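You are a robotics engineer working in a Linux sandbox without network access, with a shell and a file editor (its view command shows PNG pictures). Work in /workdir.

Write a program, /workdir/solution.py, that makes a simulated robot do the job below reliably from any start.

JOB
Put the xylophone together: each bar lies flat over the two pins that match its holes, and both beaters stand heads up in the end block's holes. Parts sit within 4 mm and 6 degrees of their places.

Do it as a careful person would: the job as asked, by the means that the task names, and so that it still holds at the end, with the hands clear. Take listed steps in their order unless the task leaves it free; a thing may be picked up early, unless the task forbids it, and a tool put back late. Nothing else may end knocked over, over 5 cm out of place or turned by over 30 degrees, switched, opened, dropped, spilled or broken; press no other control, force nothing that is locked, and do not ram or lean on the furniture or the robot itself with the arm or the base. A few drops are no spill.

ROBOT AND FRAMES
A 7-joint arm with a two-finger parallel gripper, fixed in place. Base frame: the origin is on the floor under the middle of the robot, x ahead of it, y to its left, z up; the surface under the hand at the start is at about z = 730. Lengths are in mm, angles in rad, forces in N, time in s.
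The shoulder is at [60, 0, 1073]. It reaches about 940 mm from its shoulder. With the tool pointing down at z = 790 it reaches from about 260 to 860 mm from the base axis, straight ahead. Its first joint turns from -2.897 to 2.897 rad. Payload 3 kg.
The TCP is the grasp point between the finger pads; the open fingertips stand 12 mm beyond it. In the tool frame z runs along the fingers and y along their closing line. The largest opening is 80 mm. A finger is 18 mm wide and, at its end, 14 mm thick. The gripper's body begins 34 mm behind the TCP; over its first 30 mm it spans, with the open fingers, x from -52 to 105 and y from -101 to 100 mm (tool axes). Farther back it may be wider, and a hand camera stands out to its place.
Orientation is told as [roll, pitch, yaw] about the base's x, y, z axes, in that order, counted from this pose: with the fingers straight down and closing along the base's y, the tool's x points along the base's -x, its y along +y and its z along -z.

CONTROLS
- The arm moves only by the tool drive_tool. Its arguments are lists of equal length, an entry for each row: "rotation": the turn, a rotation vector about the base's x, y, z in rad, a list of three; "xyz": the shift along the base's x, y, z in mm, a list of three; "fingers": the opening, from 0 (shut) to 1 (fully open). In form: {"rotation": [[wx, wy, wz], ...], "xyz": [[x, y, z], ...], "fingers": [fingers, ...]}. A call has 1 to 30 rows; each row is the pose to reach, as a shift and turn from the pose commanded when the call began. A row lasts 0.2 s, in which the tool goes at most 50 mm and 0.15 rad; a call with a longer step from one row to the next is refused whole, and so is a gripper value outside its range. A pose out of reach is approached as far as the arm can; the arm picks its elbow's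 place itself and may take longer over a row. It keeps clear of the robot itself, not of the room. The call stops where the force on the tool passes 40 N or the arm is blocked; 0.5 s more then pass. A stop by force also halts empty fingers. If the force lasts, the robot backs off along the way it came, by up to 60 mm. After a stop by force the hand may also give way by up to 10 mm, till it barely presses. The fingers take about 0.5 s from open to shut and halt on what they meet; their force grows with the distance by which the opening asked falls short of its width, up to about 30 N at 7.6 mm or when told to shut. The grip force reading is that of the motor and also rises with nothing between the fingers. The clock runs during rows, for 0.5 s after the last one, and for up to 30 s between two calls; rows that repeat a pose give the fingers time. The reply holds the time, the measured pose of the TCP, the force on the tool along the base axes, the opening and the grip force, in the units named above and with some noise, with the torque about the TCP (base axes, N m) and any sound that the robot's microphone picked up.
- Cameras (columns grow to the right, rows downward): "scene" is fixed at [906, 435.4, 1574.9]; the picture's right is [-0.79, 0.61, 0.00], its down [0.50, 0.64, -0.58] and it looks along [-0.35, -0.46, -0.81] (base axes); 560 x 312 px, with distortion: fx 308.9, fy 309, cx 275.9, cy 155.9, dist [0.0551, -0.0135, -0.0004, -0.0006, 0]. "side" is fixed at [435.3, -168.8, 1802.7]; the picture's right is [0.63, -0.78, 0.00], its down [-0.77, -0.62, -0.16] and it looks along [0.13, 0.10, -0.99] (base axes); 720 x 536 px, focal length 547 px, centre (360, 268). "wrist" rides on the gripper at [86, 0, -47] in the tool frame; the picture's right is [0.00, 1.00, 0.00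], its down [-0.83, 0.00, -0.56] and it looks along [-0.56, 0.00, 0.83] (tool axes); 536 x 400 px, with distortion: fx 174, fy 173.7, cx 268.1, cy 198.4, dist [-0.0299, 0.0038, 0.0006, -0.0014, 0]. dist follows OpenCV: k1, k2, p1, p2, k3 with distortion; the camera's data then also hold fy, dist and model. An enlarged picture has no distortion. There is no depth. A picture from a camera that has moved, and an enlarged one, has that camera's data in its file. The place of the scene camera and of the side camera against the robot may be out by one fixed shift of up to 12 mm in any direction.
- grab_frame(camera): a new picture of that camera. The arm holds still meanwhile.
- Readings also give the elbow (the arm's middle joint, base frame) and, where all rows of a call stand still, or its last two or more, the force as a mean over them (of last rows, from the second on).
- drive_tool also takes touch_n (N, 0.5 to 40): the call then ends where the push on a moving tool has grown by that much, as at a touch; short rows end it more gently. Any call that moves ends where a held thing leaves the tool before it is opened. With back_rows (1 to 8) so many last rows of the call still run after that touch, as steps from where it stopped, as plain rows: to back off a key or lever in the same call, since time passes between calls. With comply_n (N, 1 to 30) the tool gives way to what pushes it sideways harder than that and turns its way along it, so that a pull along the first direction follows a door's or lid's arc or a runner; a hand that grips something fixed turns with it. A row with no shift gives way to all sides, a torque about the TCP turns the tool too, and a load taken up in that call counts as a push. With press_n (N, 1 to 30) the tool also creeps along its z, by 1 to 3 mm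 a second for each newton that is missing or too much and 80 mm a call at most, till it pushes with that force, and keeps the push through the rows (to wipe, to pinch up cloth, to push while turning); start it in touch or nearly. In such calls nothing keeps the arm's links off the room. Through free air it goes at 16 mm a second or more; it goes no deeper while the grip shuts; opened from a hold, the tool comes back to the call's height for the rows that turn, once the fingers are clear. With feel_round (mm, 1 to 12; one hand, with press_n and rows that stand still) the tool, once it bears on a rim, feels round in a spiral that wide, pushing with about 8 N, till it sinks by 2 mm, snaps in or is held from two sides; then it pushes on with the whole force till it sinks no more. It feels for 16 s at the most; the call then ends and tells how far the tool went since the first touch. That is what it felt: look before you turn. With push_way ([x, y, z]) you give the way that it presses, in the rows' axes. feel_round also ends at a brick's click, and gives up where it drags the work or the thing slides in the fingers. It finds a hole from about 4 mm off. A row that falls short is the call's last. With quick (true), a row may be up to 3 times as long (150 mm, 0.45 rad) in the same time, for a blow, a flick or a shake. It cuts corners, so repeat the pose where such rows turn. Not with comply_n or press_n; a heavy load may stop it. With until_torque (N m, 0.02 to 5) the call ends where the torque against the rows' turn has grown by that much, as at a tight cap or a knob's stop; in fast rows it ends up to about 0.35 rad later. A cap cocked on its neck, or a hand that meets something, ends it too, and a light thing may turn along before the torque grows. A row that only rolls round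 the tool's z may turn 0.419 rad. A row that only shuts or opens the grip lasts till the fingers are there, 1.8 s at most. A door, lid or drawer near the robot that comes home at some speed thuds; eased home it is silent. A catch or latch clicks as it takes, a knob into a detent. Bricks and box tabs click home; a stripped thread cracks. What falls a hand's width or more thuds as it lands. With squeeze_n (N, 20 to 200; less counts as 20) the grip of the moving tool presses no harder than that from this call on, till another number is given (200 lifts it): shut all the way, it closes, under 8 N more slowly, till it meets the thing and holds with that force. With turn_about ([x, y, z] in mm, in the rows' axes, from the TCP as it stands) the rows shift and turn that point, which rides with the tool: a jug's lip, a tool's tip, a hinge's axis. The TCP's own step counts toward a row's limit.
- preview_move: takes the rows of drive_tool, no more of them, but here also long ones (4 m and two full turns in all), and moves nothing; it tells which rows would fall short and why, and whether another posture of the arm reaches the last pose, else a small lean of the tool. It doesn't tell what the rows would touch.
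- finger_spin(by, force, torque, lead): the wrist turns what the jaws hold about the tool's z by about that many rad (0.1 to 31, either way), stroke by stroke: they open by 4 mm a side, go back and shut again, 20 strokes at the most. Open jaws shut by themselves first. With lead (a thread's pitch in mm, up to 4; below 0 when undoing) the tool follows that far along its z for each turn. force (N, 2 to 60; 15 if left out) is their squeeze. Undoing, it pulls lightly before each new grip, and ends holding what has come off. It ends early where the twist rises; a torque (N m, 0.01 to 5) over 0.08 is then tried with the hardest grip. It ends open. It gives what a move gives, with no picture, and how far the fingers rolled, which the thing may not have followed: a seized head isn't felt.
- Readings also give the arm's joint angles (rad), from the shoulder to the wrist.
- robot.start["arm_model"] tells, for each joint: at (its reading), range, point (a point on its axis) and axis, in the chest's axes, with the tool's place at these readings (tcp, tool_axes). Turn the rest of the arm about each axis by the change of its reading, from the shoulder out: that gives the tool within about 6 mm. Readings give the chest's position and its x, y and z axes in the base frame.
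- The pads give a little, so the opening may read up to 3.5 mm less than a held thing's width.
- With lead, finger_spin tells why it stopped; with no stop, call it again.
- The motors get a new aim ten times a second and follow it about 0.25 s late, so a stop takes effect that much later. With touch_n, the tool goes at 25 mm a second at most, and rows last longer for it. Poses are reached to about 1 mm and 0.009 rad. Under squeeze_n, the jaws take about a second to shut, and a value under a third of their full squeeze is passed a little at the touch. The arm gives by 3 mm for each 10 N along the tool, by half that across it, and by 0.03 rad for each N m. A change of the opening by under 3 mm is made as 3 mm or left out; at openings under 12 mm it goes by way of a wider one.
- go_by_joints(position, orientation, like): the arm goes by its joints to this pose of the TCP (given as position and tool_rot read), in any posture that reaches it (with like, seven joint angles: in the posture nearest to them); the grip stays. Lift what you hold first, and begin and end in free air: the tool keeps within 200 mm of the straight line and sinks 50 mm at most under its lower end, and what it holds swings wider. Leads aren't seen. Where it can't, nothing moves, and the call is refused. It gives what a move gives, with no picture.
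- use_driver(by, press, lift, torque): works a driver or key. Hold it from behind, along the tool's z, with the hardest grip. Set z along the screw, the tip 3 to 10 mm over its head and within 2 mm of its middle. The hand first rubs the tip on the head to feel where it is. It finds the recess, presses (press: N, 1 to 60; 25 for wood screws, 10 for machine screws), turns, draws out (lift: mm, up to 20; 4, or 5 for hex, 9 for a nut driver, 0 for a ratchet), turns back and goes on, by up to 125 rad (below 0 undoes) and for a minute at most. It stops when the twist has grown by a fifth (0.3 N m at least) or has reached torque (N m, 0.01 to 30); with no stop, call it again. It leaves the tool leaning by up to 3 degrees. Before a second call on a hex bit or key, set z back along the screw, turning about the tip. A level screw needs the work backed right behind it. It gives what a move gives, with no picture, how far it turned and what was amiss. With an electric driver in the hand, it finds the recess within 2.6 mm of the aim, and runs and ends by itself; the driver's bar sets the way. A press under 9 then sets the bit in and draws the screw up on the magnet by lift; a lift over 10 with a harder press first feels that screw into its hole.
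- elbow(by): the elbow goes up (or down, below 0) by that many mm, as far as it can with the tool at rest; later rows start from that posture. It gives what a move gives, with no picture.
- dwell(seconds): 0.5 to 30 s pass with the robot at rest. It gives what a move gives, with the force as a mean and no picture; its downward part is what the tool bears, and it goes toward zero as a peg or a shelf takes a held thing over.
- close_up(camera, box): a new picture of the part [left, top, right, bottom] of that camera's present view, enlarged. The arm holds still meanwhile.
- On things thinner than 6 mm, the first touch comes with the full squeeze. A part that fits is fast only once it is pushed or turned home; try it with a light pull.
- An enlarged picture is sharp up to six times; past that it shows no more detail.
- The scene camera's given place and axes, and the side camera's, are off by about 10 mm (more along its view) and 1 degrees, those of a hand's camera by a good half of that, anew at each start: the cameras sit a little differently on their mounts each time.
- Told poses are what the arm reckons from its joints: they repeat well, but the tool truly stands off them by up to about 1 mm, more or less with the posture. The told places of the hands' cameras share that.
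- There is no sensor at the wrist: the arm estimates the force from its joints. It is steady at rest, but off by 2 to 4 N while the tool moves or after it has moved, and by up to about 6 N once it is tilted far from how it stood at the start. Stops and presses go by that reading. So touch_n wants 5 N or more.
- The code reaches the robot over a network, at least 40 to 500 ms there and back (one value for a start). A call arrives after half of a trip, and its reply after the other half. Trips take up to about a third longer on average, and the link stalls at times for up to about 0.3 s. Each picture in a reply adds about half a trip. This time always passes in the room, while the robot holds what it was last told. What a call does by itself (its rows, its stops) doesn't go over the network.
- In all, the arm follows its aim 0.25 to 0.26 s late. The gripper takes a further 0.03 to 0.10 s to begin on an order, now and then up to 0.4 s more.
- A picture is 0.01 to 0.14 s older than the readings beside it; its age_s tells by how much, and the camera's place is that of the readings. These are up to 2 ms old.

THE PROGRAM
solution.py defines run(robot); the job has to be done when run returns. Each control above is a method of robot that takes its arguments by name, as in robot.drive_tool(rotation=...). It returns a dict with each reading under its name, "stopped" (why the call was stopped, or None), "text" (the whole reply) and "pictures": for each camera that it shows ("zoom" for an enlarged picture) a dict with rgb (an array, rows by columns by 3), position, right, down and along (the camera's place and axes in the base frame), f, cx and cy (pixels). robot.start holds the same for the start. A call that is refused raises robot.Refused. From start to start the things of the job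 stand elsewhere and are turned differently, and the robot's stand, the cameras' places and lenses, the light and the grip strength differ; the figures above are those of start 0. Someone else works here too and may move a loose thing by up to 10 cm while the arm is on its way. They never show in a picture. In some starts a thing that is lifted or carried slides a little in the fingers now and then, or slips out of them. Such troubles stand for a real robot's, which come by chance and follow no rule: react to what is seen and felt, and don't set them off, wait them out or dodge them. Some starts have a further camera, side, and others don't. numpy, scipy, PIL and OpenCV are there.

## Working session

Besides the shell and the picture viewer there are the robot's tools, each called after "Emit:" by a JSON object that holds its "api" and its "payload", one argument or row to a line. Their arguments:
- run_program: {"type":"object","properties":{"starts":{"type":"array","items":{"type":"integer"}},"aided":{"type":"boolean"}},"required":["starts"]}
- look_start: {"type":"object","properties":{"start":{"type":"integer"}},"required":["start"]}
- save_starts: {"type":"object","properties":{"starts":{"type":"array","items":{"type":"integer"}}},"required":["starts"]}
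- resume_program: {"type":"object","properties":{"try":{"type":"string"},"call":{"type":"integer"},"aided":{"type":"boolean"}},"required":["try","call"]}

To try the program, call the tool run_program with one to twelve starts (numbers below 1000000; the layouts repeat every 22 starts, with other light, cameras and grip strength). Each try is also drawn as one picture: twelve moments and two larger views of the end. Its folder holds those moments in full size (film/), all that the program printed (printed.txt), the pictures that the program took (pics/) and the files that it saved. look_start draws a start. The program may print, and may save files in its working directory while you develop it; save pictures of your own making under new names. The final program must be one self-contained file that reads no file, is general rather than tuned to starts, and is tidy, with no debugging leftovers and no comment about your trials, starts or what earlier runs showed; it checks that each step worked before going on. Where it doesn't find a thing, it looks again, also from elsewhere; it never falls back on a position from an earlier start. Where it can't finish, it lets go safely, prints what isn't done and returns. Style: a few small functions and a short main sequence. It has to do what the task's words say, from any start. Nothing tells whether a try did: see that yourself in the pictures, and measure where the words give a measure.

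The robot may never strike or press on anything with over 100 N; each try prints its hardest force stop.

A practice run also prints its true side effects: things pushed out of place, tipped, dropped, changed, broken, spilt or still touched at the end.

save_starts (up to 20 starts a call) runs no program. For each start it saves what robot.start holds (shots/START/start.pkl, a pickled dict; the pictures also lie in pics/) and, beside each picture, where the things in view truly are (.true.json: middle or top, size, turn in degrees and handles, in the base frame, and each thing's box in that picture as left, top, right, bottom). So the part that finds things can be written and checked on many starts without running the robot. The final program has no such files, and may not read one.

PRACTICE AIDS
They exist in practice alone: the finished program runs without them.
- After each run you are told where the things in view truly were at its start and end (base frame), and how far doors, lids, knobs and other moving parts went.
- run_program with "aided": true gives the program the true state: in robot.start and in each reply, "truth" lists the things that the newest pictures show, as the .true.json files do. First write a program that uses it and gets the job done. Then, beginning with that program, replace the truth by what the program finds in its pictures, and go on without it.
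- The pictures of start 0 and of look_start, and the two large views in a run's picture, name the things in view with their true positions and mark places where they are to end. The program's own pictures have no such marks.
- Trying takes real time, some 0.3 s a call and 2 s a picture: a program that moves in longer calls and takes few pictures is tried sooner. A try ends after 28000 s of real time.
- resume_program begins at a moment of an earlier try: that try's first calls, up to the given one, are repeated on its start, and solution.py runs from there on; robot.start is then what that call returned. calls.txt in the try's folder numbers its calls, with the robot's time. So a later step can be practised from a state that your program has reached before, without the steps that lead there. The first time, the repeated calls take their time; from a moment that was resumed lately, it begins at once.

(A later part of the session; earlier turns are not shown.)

```bash
cd /workdir; ls; cat mk.sh; wc -l src/*; cat src/a_head.py src/b_models.py
```

```text
cal.pkl
devlib.py
devtail.py
dv.py
geo.py
m.png
m2.png
m_scene0.png
m_scene1.png
m_wrist0.png
m_wrist1.png
mk.sh
mont.py
pics
rp.py
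runs
shots
show.py
solution.py
src
start0
t1.py
t10.py
t11.py
t2.py
t3.py
t4.py
t5.py
t6.py
t7.py
t8.py
t9.py
vlog.py
#!/bin/bash
cd /workdir; cat src/*.py > solution.py; [ "$1" = final ] || cat devtail.py >> solution.py; python -c "import ast;ast.parse(open('solution.py').read())"; wc -l solution.py
   73 src/a_head.py
  213 src/b_models.py
  226 src/c_vision.py
  123 src/d_arm.py
  395 src/e_job.py
 1030 total
"""Puts the xylophone together.

Every part is found by fitting its outline to pictures of the hand camera, whose mount is
first calibrated on the xylophone's frame. Lengths are in mm, poses are 4x4 matrices.
"""
from copy import copy
from functools import lru_cache
from itertools import product

import cv2
import numpy as np
from numpy.linalg import inv, norm
from scipy.ndimage import gaussian_filter1d, maximum_filter1d
from scipy.optimize import least_squares
from scipy.spatial.transform import Rotation

X, Y, Z = np.eye(3)
TABLE = 730.0
SHOULDER = np.array([60.0, 0.0, 1073.0])
FINGERTIP = 12.0                    # how far the fingers stand beyond the TCP
FINGERS_DOWN = np.diag([-1.0, 1.0, -1.0])


class Trouble(Exception):
    """A step did not work."""


# ---------------------------------------------------------------- geometry

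def turn(vector):
    return Rotation.from_rotvec(vector).as_matrix()


def turn_between(a, b):
    """The rotation vector, in the base frame, that takes pose a's axes to pose b's."""
    return Rotation.from_matrix(b[:3, :3] @ a[:3, :3].T).as_rotvec()


def pose(place=(0, 0, 0), axes=np.eye(3)):
    matrix = np.eye(4)
    matrix[:3, :3], matrix[:3, 3] = axes, place
    return matrix


def step(six):
    """A small motion from a shift in mm and a turn in hundredths of a radian."""
    return pose(six[:3], turn(six[3:] / 100))


def apply(matrix, points):
    return np.asarray(points, float) @ matrix[:3, :3].T + matrix[:3, 3]


def raised(matrix, by):
    return pose(by * Z) @ matrix


def levelled(where):
    return pose(where[:3, 3], turn(heading(where[:3, 0]) * Z))


def unit(vectors):
    return vectors / np.maximum(norm(vectors, axis=-1, keepdims=True), 1e-9)


def heading(vector):
    return np.arctan2(vector[1], vector[0])


def wrap(angle):
    return (angle + np.pi) % (2 * np.pi) - np.pi


# ---------------------------------------------------------------- the parts' shapes
# An outline has a row for each sample: its place, the edge's direction, the way out of
# the shape, and what the inside looks like.

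PLAIN, DARK, OWN = 0, 1, 2


def samples(places, along, out, inside):
    count = len(places)
    return np.c_[places, np.broadcast_to(along, (count, 3)),
                 np.broadcast_to(out, (count, 3)), np.full(count, inside)]


def line(a, b, out, inside, every=3.0):
    count = max(int(norm(b - a) / every), 2)
    places = a + np.outer((np.arange(count) + 0.5) / count, b - a)
    return samples(places, unit(b - a), out, inside)


def ring(centre, axis, radius, inside, count=16):
    first = unit(np.cross(axis, X if abs(axis[0]) < 0.9 else Y))
    angle = np.arange(count)[:, None] * 2 * np.pi / count
    out = np.cos(angle) * first + np.sin(angle) * np.cross(axis, first)
    return samples(centre + radius * out, np.cross(axis, out), out, inside)


def rod(a, b, radius, eye, every=3.0):
    """The two flanks of a round rod as the eye sees them."""
    axis = unit(b - a)
    sight = (eye - a) - (eye - a) @ axis * axis
    sine = min(radius / max(norm(sight), 1e-6), 1.0)
    flanks = [sine * unit(sight) + side * np.sqrt(1 - sine ** 2) * np.cross(axis, unit(sight))
              for side in (-1, 1)]
    return np.vstack([line(a + radius * out, b + radius * out, out, PLAIN, every)
                      for out in flanks])


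class Box:
    def __init__(self, size, where):
        self.half, self.where = np.asarray(size, float) / 2, where

    def at(self, matrix):
        return Box(2 * self.half, matrix @ self.where)

    def outline(self, eye, inside):
        """Samples of the edges that part a face in view from one that is turned away."""
        eye, axes, rows = apply(inv(self.where), eye), np.eye(3), []
        for a, b, c in ((0, 1, 2), (1, 2, 0), (2, 0, 1)):
            for sb, sc in ((1, 1), (1, -1), (-1, 1), (-1, -1)):
                if (sb * eye[b] > self.half[b]) != (sc * eye[c] > self.half[c]):
                    out = sb * axes[b] + sc * axes[c]
                    ends = [apply(self.where, (out + s * axes[a]) * self.half) for s in (-1, 1)]
                    rows.append(line(*ends, self.where[:3, :3] @ unit(out), inside))
        return np.vstack(rows) if rows else np.zeros((0, 10))

    def hides(self, eye, points, margin=0.5):
        back = inv(self.where)
        eye, half = apply(back, eye), self.half + margin
        sight = apply(back, points) - eye + 1e-9
        low, high = (-half - eye) / sight, (half - eye) / sight
        enters, leaves = np.minimum(low, high).max(-1), np.maximum(low, high).min(-1)
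        return (enters < leaves) & (enters < 1) & (leaves > 0)

    def distance(self, points):
        return norm(np.maximum(abs(apply(inv(self.where), points)) - self.half, 0), axis=-1)


def surface_points(boxes, every=20):
    points = []
    for box in boxes:
        ticks = [np.linspace(-h, h, int(2 * h / every) + 2) for h in box.half]
        points.append(apply(box.where, np.stack(np.meshgrid(*ticks), -1).reshape(-1, 3)))
    return np.vstack(points)


def darkness(rgb):
    return -2.5 * np.log(rgb[..., 0] + 10)


# A model tells its boxes, its outline, the tone that sets it off, and for the search the height
# of its face, the grain in mm and the turns to try. `where` is its pose as last seen.

class Frame:
    """Origin under its middle, y from the beaters' block to the wide end, z up."""
    name, where = "frame", None
    FELT, PIN_TOP, BLOCK_TOP, HOLE_DEPTH = 40.2, 64.0, 37.7, 29.0
    SLOTS = -121.4 + 37.0 * np.arange(8)            # the pairs of pins along y
    SPANS = 60.2 + 4.44 * np.arange(8)              # from pin to pin in each pair
    HOLES = np.array([[28.0, -157.0, BLOCK_TOP], [-28.0, -157.0, BLOCK_TOP]])
    HOLE_RADIUS, PIN_RADIUS, FELT_WIDTH = 4.55, 2.4, 11.6
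    ENDS = (104.8, 33.6, BLOCK_TOP, -157.0), (134.5, 17.2, BLOCK_TOP, 165.3)
    face, grain, turns = 39.0, 3.0, np.radians(np.arange(0, 360, 2))
    sure = 0.66
    tone = staticmethod(darkness)

    def __init__(self):
        self.ends = [Box(end[:3], pose([0, end[3], end[2] / 2])) for end in self.ENDS]
        slope = (self.SPANS[1] - self.SPANS[0]) / 2 / (self.SLOTS[1] - self.SLOTS[0])
        middle = self.SPANS.mean() / 2, self.SLOTS.mean()
        rails = [pose([s * middle[0], middle[1], 0], turn(-s * slope * Z)) for s in (-1, 1)]
        self.felts = [Box((self.FELT_WIDTH, 292, 2), raised(r, self.FELT - 1)) for r in rails]
        self.wood = self.ends + [Box((14, 296, 38), raised(r, 19)) for r in rails]
        self.pins = [np.array([s * span / 2, y, self.FELT])
                     for y, span in zip(self.SLOTS, self.SPANS) for s in (-1, 1)]
        height = self.PIN_TOP - self.FELT
        self.boxes = self.wood + [Box((5, 5, height), pose(pin + height / 2 * Z)) for pin in self.pins]
        self.fitted = {}                            # the parts that are on it, and their poses there

    def outline(self, eye):
        ends = np.vstack([box.outline(eye, DARK) for box in self.ends])
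        felts = np.vstack([box.outline(eye, DARK) for box in self.felts])
        rows = [ends[ends[:, 2] > 12], felts[abs(felts[:, 4]) > 0.9][::2]]
        rows += [ring(hole, Z, self.HOLE_RADIUS, DARK, 24) for hole in self.HOLES]
        rows += [rod(pin + 5 * Z, pin + 19 * Z, self.PIN_RADIUS, eye, 4)
                 for pin in self.pins if norm((eye - pin)[:2]) > 0.4 * (eye - pin)[2]]
        rows = np.vstack(rows)
        hidden = [box.hides(eye, rows[:, :3], -0.7) for box in self.wood]
        hidden += [box.at(seat).hides(eye, rows[:, :3], 1.2)
                   for part, seat in self.fitted.items() for box in part.boxes]
        return rows[~np.any(hidden, axis=0)]

    def score(self, hits, kinds, colours):
        return hits.mean()


class Hole:
    """One of the end block's holes, in the frame's axes."""
    name, sure = "hole", 0.6
    tone, score = staticmethod(darkness), Frame.score

    def __init__(self, centre):
        self.centre = centre

    def outline(self, eye):
        return ring(self.centre, Z, Frame.HOLE_RADIUS, DARK, 90)


class Bar:
    """Origin in its middle, x along it, z through its holes."""
    where = None
    WIDTH, THICK, HOLE_RADIUS = 25.0, 12.7, 3.6
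    face, grain, turns = THICK / 2, 1.5, np.radians(np.arange(0, 180, 3))
    freedom, sure = [20, 20, 20, 10, 20, 20], 0.68
    play = [20, 1, 20, 0, 20, 0.3]                  # its freedom between the fingers

    def __init__(self, colour, length, hue, hue_range, saturation):
        self.name, self.length, self.span = colour + " bar", length, 0.555 * length
        self.hue, self.hue_range, self.saturation = hue, hue_range, saturation
        self.boxes = [Box((length, self.WIDTH, self.THICK), pose())]

    def tone(self, rgb):
        hue, saturation, _ = cv2.split(cv2.cvtColor(np.float32(rgb / 255), cv2.COLOR_RGB2HSV))
        off = ((hue - self.hue + 180) % 360 - 180) / self.hue_range
        return np.exp(-off ** 2 / 2) * np.clip((saturation - self.saturation) / 0.2, 0, 1)

    def outline(self, eye):
        top = np.sign(eye[2]) * self.THICK / 2 * Z
        holes = [ring(top + s * self.span / 2 * X, Z, self.HOLE_RADIUS, DARK)
                 for s in (-1, 1) if abs(eye[2]) > 0.3 * norm(eye)]
        return np.vstack([self.boxes[0].outline(eye, OWN)] + holes)

    def score(self, hits, kinds, colours):
        return min(hits.mean(), 4 * self.tone(colours[None, kinds == OWN]).mean())


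class Beater:
    """Origin in its middle, x from the handle's end to the head."""
    name, where = "beater", None
    LENGTH, RADIUS, HEAD = 159.2, 3.95, 11.0
    TIP, BALL = -LENGTH / 2 * X, (LENGTH / 2 - HEAD) * X
    face, grain, turns = 0.0, 1.5, np.radians(np.arange(0, 360, 2))
    freedom, sure = [20, 20, 20, 0, 20, 20], 0.52
    play = [20, 1, 6, 0, 4, 0.1]
    boxes = [Box((LENGTH, 2 * RADIUS, 2 * RADIUS), pose()), Box([2 * HEAD] * 3, pose(BALL))]

    @staticmethod
    def tone(rgb):
        return 2.5 * np.log(rgb.min(-1) + 20)

    def outline(self, eye):
        sight, sine = unit(eye - self.BALL), self.HEAD / norm(eye - self.BALL)
        ball = ring(self.BALL + sine * self.HEAD * sight, sight,
                    self.HEAD * np.sqrt(1 - sine ** 2), OWN, 48)
        shaft = rod(self.TIP + 2 * X, self.BALL - self.HEAD * X, self.RADIUS, eye)
        shaft = shaft[unit(eye - shaft[:, :3]) @ sight < np.sqrt(1 - sine ** 2)]
        end = ring(self.TIP, X, self.RADIUS - 0.4, PLAIN)
        end = end[end[:, 6:9] @ unit(eye * [0, 1, 1]) * np.sign(eye[0] - self.TIP[0]) > 0.5]
        end[:, 6:9] = -X
        return np.vstack([ball, shaft, end])

    def score(self, hits, kinds, colours):
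        return min(hits[kinds == kind].sum() / max((kinds == kind).sum(), 24) for kind in (PLAIN, OWN))


# colour, length, hue, its range, the least saturation
BARS = [("pink", 109, 328, 13, 0.15), ("purple", 117, 274, 15, 0.25), ("blue", 125, 226, 13, 0.25),
        ("teal", 133, 182, 15, 0.2), ("green", 141, 122, 22, 0.15), ("yellow", 149, 44, 6, 0.45),
        ("orange", 157, 19, 5, 0.5), ("red", 165, 358, 7, 0.35)]


def corners(thing):
    return apply(thing.where, surface_points(thing.boxes, 400))


def hand_boxes(opening):
    """The ridge of the gripper's body, and its fingers, in the tool frame."""
    boxes = [Box((18, 204, 70), pose([0, 0, -69]))]
    for side in (-1, 1):
        boxes.append(Box((18, 14, 19), pose([0, side * (opening / 2 + 7), FINGERTIP - 9.5])))
        boxes.append(Box((21, 21, 28), pose([0, side * (opening / 2 + 18.5), -21])))
    return boxes
```

```bash
cd /workdir; cat src/c_vision.py src/d_arm.py
```

```text
# ---------------------------------------------------------------- seeing

# How far each way to move (shifts along x, y, z, then turns about them) is left to the pictures.
ANY_WAY, LEVEL, FLAT = [20] * 6, [20, 20, 20, 0, 0, 20], [20, 20, 0, 0, 0, 20]


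def camera_pose(picture):
    axes = np.array([picture["right"], picture["down"], picture["along"]], float).T
    return pose(picture["position"], Rotation.from_matrix(axes).as_matrix())


class View:
    """An undistorted picture, its camera's pose, and the boxes that may block the sight."""

    def __init__(self, picture, camera, hand=None, screens=()):
        self.rgb = cv2.GaussianBlur(np.float32(picture["rgb"]), (0, 0), 0.7)
        self.f, self.centre = picture["f"], np.array([picture["cx"], picture["cy"]])
        self.camera, self.hand, self.screens = camera, hand, list(screens)

    def behind(self, screens):
        other = copy(self)
        other.screens = self.screens + screens
        return other

    def pixels(self, points):
        local = apply(inv(self.camera), points)
        return np.float32(local[..., :2] / np.maximum(local[..., 2:], 1e-3) * self.f + self.centre)

    def colours(self, points):
        return cv2.remap(self.rgb, self.pixels(points).clip(-1, 9999), None, cv2.INTER_LINEAR,
                         borderMode=cv2.BORDER_REPLICATE)

    def sees(self, points):
        pixels = self.pixels(points)
        seen = ((pixels > 2) & (pixels < np.array(self.rgb.shape[1::-1]) - 3)).all(-1)
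        for box in self.screens:
            seen &= ~box.hides(self.camera[:3, 3], points)
        return seen


def edge_strength(model, colours, inside, blur):
    """How much each step of the colour profiles looks like the way out of the model."""
    def slope(values):
        return gaussian_filter1d(values, blur, axis=1, order=1, mode="nearest") * 2.5 * blur

    strength = norm(slope(colours), axis=-1) / (colours.mean((1, 2))[:, None] + 30)
    for kind, tone in ((DARK, darkness), (OWN, model.tone)):
        rows = inside == kind
        if rows.any():
            fall = maximum_filter1d(-slope(tone(colours[rows])), 2 * int(2 * blur) + 1, axis=1)
            strength[rows] *= np.clip((0.25 if kind == OWN else 0) + 3 * fall, 0, 1)
    return strength


def match(view, model, where, reach):
    """Seeks each outline sample's edge up to `reach` mm to either side.

    Gives the samples in sight, the edges as planes through the camera, and which were found.
    """
    eye = view.camera[:3, 3]
    rows = model.outline(apply(inv(where), eye))
    rows = rows[view.sees(apply(where, rows[:, :3]))]
    if len(rows) == 0:
        return rows, np.zeros((0, 3)), np.zeros(0, bool)
    places = apply(where, rows[:, :3])
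    along, out = rows[:, 3:6] @ where[:3, :3].T, rows[:, 6:9] @ where[:3, :3].T
    across = unit(np.cross(along, places - eye))
    across *= np.sign((across * out).sum(1))[:, None]
    pixel = np.median(norm(places - eye, axis=1)) / view.f
    offsets = np.linspace(-1, 1, 49) * (reach + 2 * pixel)
    spacing = offsets[1] - offsets[0]
    profile = places[:, None] + offsets[:, None] * across[:, None]
    colours = np.mean([view.colours(profile + s * along[:, None]) for s in (-0.5, 0, 0.5)], axis=0)
    strength = edge_strength(model, colours, rows[:, 9], max(0.6 * pixel / spacing, 1.2))
    peaks = (strength >= np.roll(strength, 1, 1)) & (strength > np.roll(strength, -1, 1))
    merit = (peaks * np.sqrt(strength) * np.exp(-0.5 * (offsets / reach) ** 2))[:, 2:-2]
    best, index = merit.argmax(1) + 2, np.arange(len(rows))
    before, peak, after = (strength[index, best + k] for k in (-1, 0, 1))
    shift = np.clip((after - before) / (2 * (2 * peak - before - after) + 1e-9), -1, 1)
    edges = places + (offsets[best] + shift * spacing)[:, None] * across
    planes = unit(np.cross(along, edges - eye)) @ view.camera[:3, :3]
    return rows, planes, (merit.max(1) > 0) & (peak > 0.05)


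def misfit(rows, planes, in_camera):
    return (apply(in_camera, rows[:, :3]) * planes).sum(1)


def fit(views, model, start, freedom, within):
    """Moves the model onto edges up to `within` mm away; gives its pose and the agreement."""
    freedom, six = np.asarray(freedom, float), np.zeros(6)
    free = freedom > 0
    for reach in [reach for reach in (10, 6, 4, 2.5, 1.5, 1) if reach <= within]:
        matches = [match(view, model, start @ step(six), reach) for view in views]
        found = [(rows[ok], planes[ok], inv(view.camera) @ start)
                 for view, (rows, planes, ok) in zip(views, matches)]
        if sum(len(rows) for rows, _, _ in found) < 25:
            return start, 0.0

        def errors(values):
            six[free] = values
            moved = step(six)
            return np.concatenate([misfit(rows, planes, base @ moved) for rows, planes, base in found]
                                  + [0.5 * values / freedom[free]])

        six[free] = least_squares(errors, six[free], loss="cauchy", f_scale=reach / 4, max_nfev=15).x
    where = start @ step(six)
    return where, agreement(views, model, where)


def agreement(views, model, where):
    """From 0 to 1, how well the pictures show the model at that pose."""
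    kinds, hits, colours = [], [], []
    for view in views:
        rows, planes, ok = match(view, model, where, 1.5)
        if len(rows):
            allowed = max(0.7, 0.6 * norm((view.camera - where)[:3, 3]) / view.f)
            hits.append(ok & (abs(misfit(rows, planes, inv(view.camera) @ where)) < allowed))
            kinds.append(rows[:, 9])
            colours.append(view.colours(apply(where, rows[None, :, :3] - 3 * rows[:, 6:9]))[0])
    if sum(map(len, hits)) < 50:
        return 0.0
    return float(model.score(*map(np.concatenate, (hits, kinds, colours))))


def plan_maps(view, model, middle, half):
    """The picture as seen from above at one height: the model's tone, and the edges' directions."""
    ticks = np.arange(-half, half + 1) * model.grain
    grid = np.dstack(np.meshgrid(ticks, ticks) + (np.zeros((len(ticks),) * 2),)) + middle
    rgb = view.colours(grid)
    seen = cv2.erode(np.float32(view.sees(grid)), np.ones((3, 3)))
    logs = np.log(rgb + 20)
    dx, dy = (cv2.Sobel(logs, cv2.CV_32F, *order, scale=1 / 8) for order in ((1, 0), (0, 1)))
    total = (dx * dx + dy * dy).sum(-1) + 0.004
    tone = np.float32(model.tone(rgb))
    if not isinstance(model, Bar):
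        tone = np.tanh(1.5 * (tone - cv2.blur(tone, (21, 21))))
    maps = np.dstack([tone, (dx * dx - dy * dy).sum(-1) / total, (2 * dx * dy).sum(-1) / total])
    return cv2.GaussianBlur(maps * seen[..., None], (0, 0), 0.8)


def template(model, rows, yaw, half):
    """What plan_maps should show where the outline `rows` lies turned by yaw."""
    places, out = rows[:, :3] @ turn(yaw * Z).T, unit((rows[:, 6:9] @ turn(yaw * Z).T)[:, :2])
    toned = rows[:, 9] == (DARK if isinstance(model, Frame) else OWN)
    angle = 2 * np.arctan2(out[:, 1], out[:, 0])
    picture = np.zeros((2 * half + 1, 2 * half + 1, 3), np.float32)
    for channel, offset, weights in ((0, -3.5, toned / toned.sum()), (0, 4, -0.5 * toned / toned.sum()),
                                     (1, 0, np.cos(angle) / len(rows)), (2, 0, np.sin(angle) / len(rows))):
        u, v = np.rint((places[:, :2] + offset * out) / model.grain + half).astype(int).T
        np.add.at(picture[..., channel], (v, u), weights)
    return picture


def search(view, model, middle, radius, heights, lying=np.eye(4), count=4):
    """The likeliest level poses of the model within `radius` of a place, best first."""
    rows = model.outline(apply(inv(lying), 1e4 * Z))
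    rows = np.c_[apply(lying, rows[:, :3]), rows[:, 3:6], rows[:, 6:9] @ lying[:3, :3].T, rows[:, 9]]
    half, room = int((norm(rows[:, :2], axis=1).max() + 6) / model.grain) + 1, int(radius / model.grain)
    maps = [plan_maps(view, model, np.array([*middle[:2], z + model.face]), half + room) for z in heights]
    peaks = []
    for yaw in model.turns:
        pattern = template(model, rows, yaw, half)
        for z, plan in zip(heights, maps):
            scores = cv2.matchTemplate(plan, pattern, cv2.TM_CCORR)
            for _ in range(2):
                _, score, _, spot = cv2.minMaxLoc(scores)
                peaks.append((score, *(middle[:2] + (np.array(spot) - room) * model.grain), z, yaw))
                cv2.circle(scores, spot, int(30 / model.grain), -9, -1)
    chosen = []
    for _, x, y, z, yaw in sorted(peaks, reverse=True):
        guess = pose([x, y, z], turn(yaw * Z)) @ lying
        if all(norm((guess - other)[:2, 3]) > 15 or guess[:3, 0] @ other[:3, 0] < 0.9 for other in chosen):
            chosen.append(guess)
            if len(chosen) == count:
                break
    return chosen


def best(fits):
    return max(fits, key=lambda found: found[1])


def spot(view, model, middle, radius, heights, freedom, count=3):
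    """Searches the picture; gives the pose that fits best, and its agreement."""
    return best(fit([view], model, guess, freedom, 10)
                for guess in search(view, model, middle, radius, heights, count=count))


def fit_loose(view, part, start):
    """Fits a part that rests on something: level, unless a slant is plainly better."""
    level, level_score = fit([view], part, levelled(start), LEVEL, 6)
    where, score = best(fit([view], part, guess, part.freedom, 10) for guess in (start, level))
    return (level, level_score) if level_score > max(score - 0.1, part.sure) else (where, score)


def solve_mount(views, frame, sightings, mount):
    """Finds the hand camera's mount and the frame's pose from views of the frame.

    `sightings` are the frame's poses as each view alone has them.
    """
    middle = np.median([where[:3, 3] for where in sightings], axis=0)
    start = pose(middle, turn(heading(np.sum([where[:3, 0] for where in sightings], axis=0)) * Z))
    values = np.zeros(10)

    def result(values):
        return mount @ step(values[:6]), start @ step(np.r_[values[6:9], 0, 0, values[9]])

    for reach in (1.5, 2, 1.5, 1):
        matches = [match(view, frame, where, reach) for view, where in zip(views, sightings)]

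        def errors(values):
            camera, where = result(values)
            return np.concatenate([misfit(rows[ok], planes[ok], inv(view.hand @ camera) @ where)
                                   for view, (rows, planes, ok) in zip(views, matches)])

        if not values.any():
            values = least_squares(errors, values, loss="soft_l1").x
        values = least_squares(errors, values, loss="cauchy", f_scale=0.5).x
        camera, where = result(values)
        sightings = [where] * len(views)
        for view in views:
            view.camera = view.hand @ camera
    return camera, where


# ---------------------------------------------------------------- moving

def attitude(yaw, lean=(0, 0, 0)):
    """Tool axes: fingers down, turned by yaw, then leaned by a level rotation vector."""
    return turn(lean) @ turn(yaw * Z) @ FINGERS_DOWN


def wrist_turn(hand):
    """The pose as place, yaw and lean; the yaw is the one within the last joint's range."""
    sideways = np.cross(-Z, hand[:3, 2])
    lean = unit(sideways) * np.arctan2(norm(sideways), -hand[2, 2])
    yaw = heading(-turn(-lean) @ hand[:3, 0])
    middle = heading(hand[:3, 3] - SHOULDER) + np.pi / 4
    return np.r_[hand[:3, 3], middle + wrap(yaw - middle), lean]


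def stretch(hand):
    """How far the arm would have to stretch, in mm, beyond what it does with ease."""
    wrist = apply(hand, -207 * Z) - SHOULDER
    along = wrist @ hand[:3, 2]
    return np.hypot(along, norm(wrist - along * hand[:3, 2]) - 88) - 711


def path(start, goal, stride):
    """Poses from start to goal, at most `stride` mm (or that many 300ths of a radian) apart."""
    a, b = wrist_turn(start), wrist_turn(goal)
    count = int(max(norm(b[:3] - a[:3]), 300 * (abs(b[3] - a[3]) + norm(b[4:] - a[4:]))) / stride) + 1
    return [pose(q[:3], attitude(q[3], q[4:])) for q in np.linspace(a, b, count + 1)[1:]]


@lru_cache
def hand_hull(opening):
    """Points on the fingers and, with room to spare, on the body, camera and wrist."""
    bulk = [Box((72, 212, 76), pose([0, 0, -69])), Box((165, 56, 56), pose([26, 0, -59])),
            Box((110, 110, 130), pose([0, 0, -165]))]
    return np.vstack([surface_points(hand_boxes(opening)[1:], 3), surface_points(bulk, 9)])


class Arm:
    """The robot's controls in terms of absolute poses."""

    def __init__(self, robot):
        self.robot, self.state = robot, robot.start
        self.aim, self.opening = self.hand, 80.0
        self.lens = robot.start["pictures"]["wrist"]
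        self.mount = inv(self.hand) @ camera_pose(self.lens)

    @property
    def hand(self):
        axes = Rotation.from_euler("xyz", self.state["tool_rot"]).as_matrix() @ FINGERS_DOWN
        return pose(self.state["position"], axes)

    @property
    def width(self):
        return self.state["gripper_width"]

    def drive(self, poses, **options):
        """Runs through the poses; gives False if the arm was stopped or fell short."""
        for first in range(0, len(poses), 20):
            rows = poses[first:first + 20]
            self.state = self.robot.drive_tool(
                xyz=[(row - self.aim)[:3, 3].tolist() for row in rows],
                rotation=[turn_between(self.aim, row).tolist() for row in rows],
                fingers=[self.opening / 80] * len(rows), **options)
            if self.state["stopped"] or "out of reach" in self.state["text"]:
                self.aim = self.hand
                return False
            # The reckoned aim is drawn toward the measured pose, so that it cannot drift.
            last = rows[-1]
            self.aim = pose(0.7 * last[:3, 3] + 0.3 * self.hand[:3, 3],
                            turn(0.3 * turn_between(last, self.hand)) @ last[:3, :3])
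        return True

    def move(self, *goals, stride=30):
        poses = [self.aim]
        for goal in goals:
            poses += path(poses[-1], goal, stride)
        if not self.drive(poses[1:] + poses[-1:]):
            raise Trouble(self.state["stopped"] or "a pose is out of reach")

    def feel_to(self, goal, stride=4, force=7):
        """Goes toward the goal till something is touched; gives the way that is left."""
        self.drive(path(self.aim, goal, stride) + [goal], touch_n=force)
        return norm((goal - self.hand)[:3, 3])

    def grip(self, opening):
        self.opening = float(min(opening, 80))
        self.drive([self.aim] * 3)

    def facing(self, target, axes, distance, angle=0.35):
        """The hand's pose that has the target that far from the camera, leaned to stay in reach."""
        seen_at = self.mount[:3, 3] + distance * np.array([-np.sin(angle), 0, np.cos(angle)])
        outward = unit(np.cross(target - SHOULDER, Z))
        for lean in np.arange(0, 1.0, 0.05):
            leaned = turn(lean * outward) @ axes
            hand = pose(target - leaned @ seen_at, leaned)
            if stretch(hand) < -10:
                break
        return hand

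    def look(self, points=None):
        """A picture of the hand camera, enlarged to the points if they are given."""
        height, width = self.lens["rgb"].shape[:2]
        size = np.array([width, height])
        low, high = np.zeros(2), size
        if points is not None:
            pixels = View(self.lens, self.hand @ self.mount).pixels(points).clip(0, size)
            middle = (pixels.min(0) + pixels.max(0)) / 2
            half = size / 2 * np.clip((np.ptp(pixels, axis=0) + 24) / size, 0.2, 1).max()
            middle = middle.clip(half, size - half)
            low, high = middle - half, middle + half
        box = [int(round(edge)) for edge in (*low, *high)]
        picture = self.robot.close_up(camera="wrist", box=box)["pictures"]["zoom"]
        hand = self.hand
        own = [box.at(hand) for box in hand_boxes(self.width)]
        return View(picture, hand @ self.mount, hand, own)

    def look_from_room(self, camera):
        height, width = self.robot.start["pictures"][camera]["rgb"].shape[:2]
        picture = self.robot.close_up(camera=camera, box=[0, 0, width, height])["pictures"]["zoom"]
        return View(picture, camera_pose(picture))
```

```bash
cd /workdir; cat src/e_job.py; cat devtail.py
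```

```text
# ---------------------------------------------------------------- the workplace

# Views for the calibration: how far along the frame, the hand's yaw and lean, the camera's distance.
CALIBRATION = [(-70, 1.57, 0 * X, 160), (-80, 0, 0.5 * X, 180), (-80, 0, 0 * X, 140),
               (0, 0, -0.45 * Y, 200), (0, 0, 0.35 * Y, 180), (80, 0, 0 * X, 140),
               (80, 0, -0.5 * X, 180), (70, -1.57, 0 * X, 160)]
# Views for the survey: places round the frame, and the hand's yaw.
SURVEY = [(0, 290, 0), (0, -290, 0), (0, 0, 0), (120, -290, 0.5), (120, 0, 0), (120, 260, -0.5),
          (-170, 260, 0.5), (-170, 0, 0), (-170, -290, -0.5)]


class Bench:
    """The arm, what is known of the things, and the ways to look at them and get to them."""

    def __init__(self, robot):
        self.arm, self.frame = Arm(robot), Frame()
        self.bars, self.beaters = [Bar(*row) for row in BARS], [Beater(), Beater()]
        self.held, self.hold = None, None           # the part in the hand, and its pose there

    def solids(self, *but):
        return [box.at(thing.where) for thing in [self.frame] + self.bars + self.beaters
                if thing.where is not None and thing not in (self.held, *but) for box in thing.boxes]

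    def clearance(self, hand, opening, *but):
        """The least distance from the hand to the things and to the surface they are on."""
        points = apply(hand, hand_hull(opening))
        floor = min([self.frame.where[2, 3]] + [corners(part)[:, 2].min() for part in but])
        near = [box for box in self.solids(*but) if box.distance(hand[:3, 3]) < 260]
        return min([points[:, 2].min() - floor] + [box.distance(points).min() for box in near])

    def travel(self, goal):
        """Goes to the goal, over everything that is in the way."""
        arm, points = self.arm, hand_hull(80)[::5]
        if self.held:
            points = np.vstack([points, apply(self.hold, surface_points(self.held.boxes))])
        level = TABLE if self.frame.where is None else self.frame.where[2, 3]
        posts = [part.where[:3, 3] for part in self.beaters if part is not self.held
                 and part.where is not None and part.where[2, 0] > 0.5]
        rows, height = [arm.aim] + path(arm.aim, goal, 35), 0
        for row in rows:
            swept = apply(row, points)
            least = np.full(len(swept), level + Frame.PIN_TOP + 12)
            for post in posts:
                least[norm((swept - post)[:, :2], axis=1) < 25] = post[2] + Beater.LENGTH / 2 + 15
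            if (least > swept[:, 2]).any():
                height = max(height, row[2, 3] + (least - swept[:, 2]).max())
        arm.move(*[raised(row, max(height - row[2, 3], 0)) for row in rows], goal, stride=42)

    def overview(self, place, yaw=0.0, distance=300):
        along = heading(place - SHOULDER if self.frame.where is None else self.frame.where[:3, 0])
        self.travel(self.arm.facing(place, attitude(along + yaw), distance, 0.4))
        return self.arm.look()

    def past_held(self, view):
        """The view without what the held part covers."""
        return view.behind([box.at(view.hand @ self.hold) for box in self.held.boxes]) if self.held else view

    # The frame

    def find_frame(self):
        """Takes hints from every camera in turn and looks at each from above."""
        arm, frame = self.arm, self.frame
        heights = TABLE + np.array([0, 12, 24])
        for camera in sorted(arm.robot.start["pictures"], key=("side", "scene", "wrist").index):
            view = arm.look() if camera == "wrist" else arm.look_from_room(camera)
            for hint in search(view, frame, SHOULDER + 300 * X, 700, heights[1:2], count=2):
                place = apply(hint, frame.face * Z)
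                where, score = spot(self.overview(place), frame, place, 130, heights, ANY_WAY)
                if score > frame.sure:
                    frame.where = levelled(where)
                    return
        raise Trouble("the frame is not to be seen")

    def calibrate(self):
        """Looks at the frame from many sides, to learn how the camera sits on the hand."""
        arm, frame = self.arm, self.frame
        views, sightings = [], []
        for y, yaw, lean, distance in CALIBRATION:
            axes = attitude(heading(frame.where[:3, 0]) + yaw, frame.where[:3, :3] @ lean)
            self.travel(arm.facing(apply(frame.where, [0, y, frame.FELT]), axes, distance))
            view = arm.look(corners(frame))
            heights = frame.where[2, 3] + np.array([-15, 0, 15])
            where, score = spot(view, frame, frame.where[:3, 3], 45, heights, ANY_WAY)
            if score > frame.sure:
                views.append(view)
                sightings.append(where)
        if len(views) < 6:
            raise Trouble("too few views show the frame")
        mount, where = solve_mount(views, frame, sightings, arm.mount)
        if min(agreement([view], frame, where) for view in views) < frame.sure - 0.1:
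            raise Trouble("the views of the frame disagree")
        arm.mount, frame.where = mount, where

    def move_frame(self, found, sure):
        """Takes over a new pose of the frame if it is sure enough."""
        where, score = found
        if score > sure:
            self.frame.where = where
            for part, seat in self.frame.fitted.items():
                part.where = where @ seat
        return score > sure

    def see_frame(self, view):
        frame = self.frame
        return self.move_frame(fit([self.past_held(view)], frame, frame.where, FLAT, 4), frame.sure)

    def find_frame_again(self):
        frame = self.frame
        for yaw in (0, 0.6, -0.6):
            view = self.past_held(self.overview(apply(frame.where, frame.face * Z), yaw, 250))
            if self.see_frame(view) or self.move_frame(
                    spot(view, frame, frame.where[:3, 3], 150, frame.where[2:3, 3], FLAT, 6), frame.sure):
                return
        raise Trouble("the frame is lost")

    # The loose parts

    def confirm(self, part, guess):
        """Looks closely, from where the hand is, whether the part lies near the guessed pose."""
        view = self.arm.look(apply(guess, 1.2 * surface_points(part.boxes, 400)))
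        where, score = fit_loose(view, part, guess)
        if score > part.sure:
            part.where = where
        return score > part.sure

    def see_part(self, part, view, middle, radius, heights):
        """Searches the picture for the part, and looks closely at what may be it."""
        twins = [other.where[:3, 3] for other in self.beaters
                 if part in self.beaters and other.where is not None]
        guesses = search(view, part, middle, radius, self.frame.where[2, 3] + np.array(heights))
        fits = sorted((fit([view], part, guess, LEVEL, 10) for guess in guesses), key=lambda found: -found[1])
        return any(self.confirm(part, where) for where, score in fits[:2] if score > 0.6 * part.sure
                   and all(norm(where[:3, 3] - twin) > 30 for twin in twins))

    def survey(self):
        """Looks the bench over, from more and more places, till every part is found."""
        for number, (x, y, yaw) in enumerate(SURVEY):
            missing = [part for part in self.bars + self.beaters if part.where is None]
            if not missing:
                return
            place = apply(self.frame.where, [x, y, 15])
            view = self.overview(place, yaw)
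            for part in missing:
                self.see_part(part, view, place, 210, (15,) if number < 2 else (0, 20, 50))

    def find_again(self, part):
        """Searches round the place where the part was, then everywhere."""
        if part.where is not None:
            place, part.where = np.r_[part.where[:2, 3], self.frame.where[2, 3] + 15], None
            for yaw in (0, 0.7):
                if self.see_part(part, self.overview(place, yaw, 260), place, 170, (0, 15, 32, 50, 70)):
                    return
        self.survey()
        if part.where is None:
            raise Trouble("it is not to be seen")

    def see_in_hand(self, *views):
        """Measures how the held part sits in the fingers, where it may have slid."""
        part, hand = self.held, views[0].hand
        where, score = fit(views, part, hand @ self.hold, part.play, 4)
        if score < part.sure + 0.1:
            slides = [hand @ pose([x, 0, z], turn(angle * Y)) @ self.hold for x, z, angle
                      in product(range(-24, 25, 4), range(-6, 7, 3), np.arange(-0.4, 0.41, 0.05))]
            slides.sort(key=lambda slid: -agreement(views[:1], part, slid))
            where, score = best([(where, score)] + [fit(views, part, slid, part.play, 2.5) for slid in slides[:6]])
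        if score < part.sure:
            raise Trouble("it is not seen in the hand")
        self.hold = inv(hand) @ where


# ---------------------------------------------------------------- picking up

def bar_grasps(bar):
    """Ways to take a bar across its middle, as (cost, the hand's pose, the opening)."""
    along = bar.where[:3, 0]
    face = 1 + np.argmax(abs(bar.where[2, 1:3]))
    down = -bar.where[:3, face] * np.sign(bar.where[2, face])
    height, width = (bar.THICK, bar.WIDTH) if face == 2 else (bar.WIDTH, bar.THICK)
    for way, shift, pitch, room in product((1, -1), (0, -14, 14, -28, 28),
                                           np.arange(-0.36, 0.37, 0.06), (18, 8)):
        axes = np.c_[way * along, np.cross(down, way * along), down] @ turn(pitch * Y)
        place = bar.where[:3, 3] + shift * along - (height / 2 + 3 + 4 * abs(pitch)) * down
        yield 60 * abs(pitch) + abs(shift) + 18 - room, pose(place, axes), width + room


def beater_grasps(beater):
    """Ways to take a beater by its shaft, with its head on the camera's side."""
    along = beater.where[:3, 0]
    across = unit(np.cross(along, Z))
    for reach, roll, short in product((86, 94, 102), np.arange(-0.4, 0.41, 0.04), (1, 4, 7)):
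        axes = np.c_[along, across, np.cross(along, across)] @ turn(roll * X)
        place = apply(beater.where, beater.TIP) + reach * along - short * axes[:, 2]
        yield 30 * abs(roll) + reach - 86 + 3 * short, pose(place, axes), 17.0


def plan_grasp(bench, part):
    """The best grasp that is in reach and has room."""
    def cost(grasp):
        """It grows as the last joint nears its stop and the camera sticks out from the bench."""
        own, hand, _ = grasp
        twist = wrist_turn(hand)[3] - heading(hand[:3, 3] - SHOULDER) - np.pi / 4
        return own + 50 * max(abs(twist) - 2.5, 0) + 0.03 * norm(apply(inv(bench.frame.where) @ hand, 100 * X))

    for _, hand, opening in sorted((bar_grasps if isinstance(part, Bar) else beater_grasps)(part), key=cost):
        if stretch(hand) < 0 and bench.clearance(hand, opening, part) > 0.8:
            return hand, opening
    raise Trouble("there is no room to take it")


def hover_over(bench, part):
    """Goes over the part till it is seen from there to lie where it is meant to be taken."""
    if part.where is None:
        bench.find_again(part)
    for _ in range(4):
        grasp, bench.arm.opening = plan_grasp(bench, part)
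        bench.travel(raised(grasp, 65))
        if not bench.confirm(part, part.where):
            bench.find_again(part)
        elif norm((plan_grasp(bench, part)[0] - grasp)[:3], axis=0) @ [60, 60, 0, 1] < 25:
            return
    raise Trouble("it is not seen clearly")


def pick_up(bench, part):
    arm = bench.arm
    hover_over(bench, part)
    grasp, arm.opening = plan_grasp(bench, part)
    arm.move(grasp @ pose(-24 * Z))
    if arm.feel_to(grasp) > 4:
        raise Trouble("the fingers met something")
    arm.grip(0)
    if arm.width < 3:
        raise Trouble("the fingers are empty")
    bench.held, bench.hold = part, inv(grasp) @ part.where
    if isinstance(part, Beater):
        bench.hold = pose(bench.hold[:3, 3])
    arm.move(raised(grasp, 50), stride=12)


# ---------------------------------------------------------------- putting in

def hand_for(bench, seat, lift=0.0):
    """The hand's pose that has the held part `lift` mm over its seat."""
    return raised(bench.frame.where @ seat, lift) @ inv(bench.hold)


def let_go(bench, seat, opening):
    bench.arm.grip(opening)
    part, bench.held = bench.held, None
    part.where, bench.frame.fitted[part] = bench.frame.where @ seat, seat


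def line_up(bench, seat, lift, look):
    """Brings the held part `lift` mm over its seat; `look` measures both from there."""
    arm = bench.arm
    bench.travel(hand_for(bench, seat, lift))
    for _ in range(5):
        if not look():
            bench.find_frame_again()
            bench.travel(hand_for(bench, seat, lift))
            continue
        ends = apply(bench.hold, surface_points(bench.held.boxes, 400))
        if norm(apply(arm.hand, ends) - apply(hand_for(bench, seat, lift), ends), axis=1).max() < 4:
            return
        bench.travel(hand_for(bench, seat, lift))
    raise Trouble("it does not line up")


def seat_bar(bench, bar):
    """Lowers the bar over the pins that match its holes, as far as the fingers have room."""
    arm, frame = bench.arm, bench.frame

    def look():
        view = arm.look()
        bench.see_in_hand(view)
        return bench.see_frame(view)

    # A bar is alike at both ends and faces: its axes are counted so that the camera faces the robot.
    ends, faces = -np.sign(np.diag(bench.hold)[[0, 2]])
    bench.hold = bench.hold @ np.diag([ends, ends * faces, faces, 1])
    seat = pose([0, frame.SLOTS[np.argmin(abs(frame.SPANS - bar.span))], frame.FELT + bar.THICK / 2])
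    pins = frame.PIN_TOP - frame.FELT
    line_up(bench, seat, pins + 12, look)
    short = next((gap for gap in np.arange(0.5, 15, 0.5)
                  if bench.clearance(hand_for(bench, seat, gap), 32) > 0.8), 15)
    arm.move(hand_for(bench, seat, pins + 4), stride=5)
    if arm.feel_to(hand_for(bench, seat, short), stride=2) + short > 16:
        raise Trouble("it does not go over the pins")
    let_go(bench, seat, 32)
    arm.move(raised(arm.aim, 70), stride=15)


def beater_seat(bench, hole):
    """The beater's pose in the hole, turned so that the hand has room and reach."""
    seats = []
    for angle in np.radians(np.arange(50, 135, 5)):
        seat = pose(hole + (Beater.LENGTH / 2 - Frame.HOLE_DEPTH) * Z,
                    turn(angle * Z) @ np.c_[Z, -Y, X])
        hand = hand_for(bench, seat)
        seats.append((seat, min(bench.clearance(hand, 24), 3) - 0.2 * max(stretch(hand) + 10, 0) - angle))
    return best(seats)[0]


def stand_beater(bench, beater):
    """Lowers the beater, head up, to the bottom of a free hole in the end block."""
    arm, frame = bench.arm, bench.frame

    def look():
        view = arm.look(apply(frame.where, hole + 18 * np.vstack([np.eye(3), -np.eye(3)])))
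        bench.see_in_hand(arm.look(), view)
        return bench.move_frame(fit([bench.past_held(view)], Hole(hole), frame.where,
                                    [20, 20, 0, 0, 0, 0], 4), Hole.sure)

    hole = next(hole for hole in sorted(frame.HOLES, key=lambda at: -norm(apply(frame.where, at) - SHOULDER))
                if all(norm(hole[:2] - seat[:2, 3]) > 5 for seat in frame.fitted.values()))
    bench.see_in_hand(arm.look())
    seat = beater_seat(bench, hole)
    # From a little aside and behind, the camera sees the whole hole next to the beater's end.
    line_up(bench, seat @ pose([0, 9, -5]), frame.HOLE_DEPTH + 10, look)
    arm.move(hand_for(bench, seat, frame.HOLE_DEPTH + 10), hand_for(bench, seat, frame.HOLE_DEPTH + 4), stride=4)
    arm.feel_to(hand_for(bench, seat, -5), stride=1.5)
    if (arm.hand - hand_for(bench, seat))[2, 3] > 6:
        raise Trouble("it does not go into the hole")
    let_go(bench, seat, 24)
    arm.move(arm.aim @ pose(-50 * Z), stride=10)


def sits_right(bench, part, view):
    """Measures a fitted part against its seat; one that is off counts as loose again."""
    frame = bench.frame
    seat = frame.where @ frame.fitted[part]
    view = view.behind(bench.solids(part, frame) + [box.at(frame.where) for box in frame.ends])
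    where, score = fit([view], part, seat, part.freedom, 6)
    off, slant = (where - seat)[:3, 3], norm(np.cross(where[:3, 0], seat[:3, 0]))
    if score > part.sure and norm(off[:2]) < 5 and abs(off[2]) < 3.5 and slant < np.radians(5):
        return True
    del frame.fitted[part]
    part.where = where
    return False


def recover(bench):
    """Gets the hand clear after a mishap; what it still holds stays in it."""
    arm = bench.arm
    if bench.held:
        arm.grip(0)
        if arm.width < 3:
            bench.held.where, bench.held = arm.hand @ bench.hold, None
    if not bench.held:
        arm.grip(max(arm.width + 8, 20))
    if arm.aim[2, 3] < bench.frame.where[2, 3] + 150:
        arm.drive(path(arm.aim, raised(arm.aim, 40), 10))


def put_back(bench):
    """Sets the held part down where it was taken."""
    arm, goal = bench.arm, bench.held.where @ inv(bench.hold)
    bench.travel(raised(goal, 30))
    arm.feel_to(goal, stride=2)
    arm.grip(arm.width + 12)
    bench.held = None
    arm.move(raised(arm.aim, 60), stride=15)


def fit_part(bench, part):
    for _ in range(4):
        try:
            if bench.held is not part:
                pick_up(bench, part)
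            (seat_bar if isinstance(part, Bar) else stand_beater)(bench, part)
            view = bench.arm.look()
            if isinstance(part, Bar):
                bench.see_frame(view)
            if sits_right(bench, part, view):
                return
            print(f"{part.name}: it does not sit right")
        except Trouble as trouble:
            print(f"{part.name}: {trouble}")
            recover(bench)
    if bench.held:
        put_back(bench)


def run(robot):
    bench = Bench(robot)
    bench.find_frame()
    bench.calibrate()
    bench.survey()
    block = apply(bench.frame.where, Frame.HOLES[0])
    bench.beaters.sort(key=lambda part: np.inf if part.where is None else norm(part.where[:3, 3] - block))
    for part in bench.bars[::2] + bench.bars[1::2] + bench.beaters:
        fit_part(bench, part)
    bench.overview(apply(bench.frame.where, 40 * Z))


# ======== development only
import pickle, traceback, sys
_run, _fit, _LOG = run, fit, []
def _d(T): return ' '.join(f'{x:.1f}' for x in np.r_[T[:3,3],np.degrees(heading(T[:3,0])),np.degrees(np.arcsin(np.clip(T[2,0],-1,1))),np.degrees(np.arcsin(np.clip(T[2,1],-1,1)))])
_OUT=[]
def _say(*a): _OUT.append(' '.join(map(str,a)))
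def fit(views, model, start, freedom, within):
    T,a=_fit(views,model,start,freedom,within); who=sys._getframe(1).f_code.co_name
    if who not in('<listcomp>','spot','<genexpr>','fit_loose'):
        extra=''
        if who=='see_in_hand': extra='hand '+_d(inv(views[0].hand)@T)
        _say(f'    {who} {model.name} {a:.2f} [{_d(T)}] moved [{_d(inv(start)@T)}]',extra)
    return T,a
_spot=spot
def spot(*a,**k):
    T,s=_spot(*a,**k); _say(f'    spot {a[1].name} {s:.2f} [{_d(T)}]'); return T,s
_fl=fit_loose
def fit_loose(v,p,g):
    T,s=_fl(v,p,g); _say(f'    loose {p.name} {s:.2f} [{_d(T)}] from [{_d(g)}]'); return T,s
_solve=solve_mount
def solve_mount(*a):
    m,F=_solve(*a); _say('    MOUNT',np.round(m[:3,3],2).tolist(),Rotation.from_matrix(m[:3,:3]).as_rotvec().round(5).tolist()); _say('    FRAME',_d(F),[round(agreement([v],a[1],F),2) for v in a[0]]); return m,F
_print=print
def print(*a): _say('!!',*a); _print(*a)
class _R:
    def __init__(s,r): s.r=r; s.start=r.start; s.Refused=r.Refused; s.truth={}
    def __getattr__(s,n):
        def call(**k):
            r=getattr(s.r,n)(**k); q=dict(r)
            if 'pictures' in q: q['pictures']={c:dict(p,rgb=cv2.imencode('.png',p['rgb'])[1]) for c,p in q['pictures'].items()}
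            _LOG.append((n,k,q)); f=sys._getframe(1); st=[]
            while f and len(st)<4:
                if f.f_code.co_name not in('drive','look','run'): st.append(f.f_code.co_name)
                f=f.f_back
            if n=='close_up':
                _say(len(_LOG),'look','<'.join(st[:3]),round(r['pictures']['zoom']['f']))
                for t in r.get('truth') or []:
                    key=t['name']; v=(t.get('centre'),t.get('yaw'),t.get('tilt'))
                    if v not in s.truth.setdefault(key,[]): s.truth[key].append(v); _say('       TRUE',key,*v)
            else: _say(len(_LOG),n,'<'.join(st[:3]),len(k.get('xyz',[])),'t',r.get('time'),r.get('position'),r.get('contact_force'),'w',r.get('gripper_width'),'q',np.round(r.get('joint angles',[]),1).tolist(),(r['stopped'] or '')[:90],'REACH' if 'out of reach' in r['text'] else '',*[l for l in r['text'].split('\n') if 'sound' in l or 'heard' in l])
            return r
        return call
def run(robot):
    try: _run(_R(robot))
    except Exception: print(traceback.format_exc())
    finally:
        if 'Replay' not in type(robot).__name__:
            open('trace.txt','w').write('\n'.join(_OUT)+'\n'); pickle.dump((robot.start,_LOG),open('log.pkl','wb'))
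```

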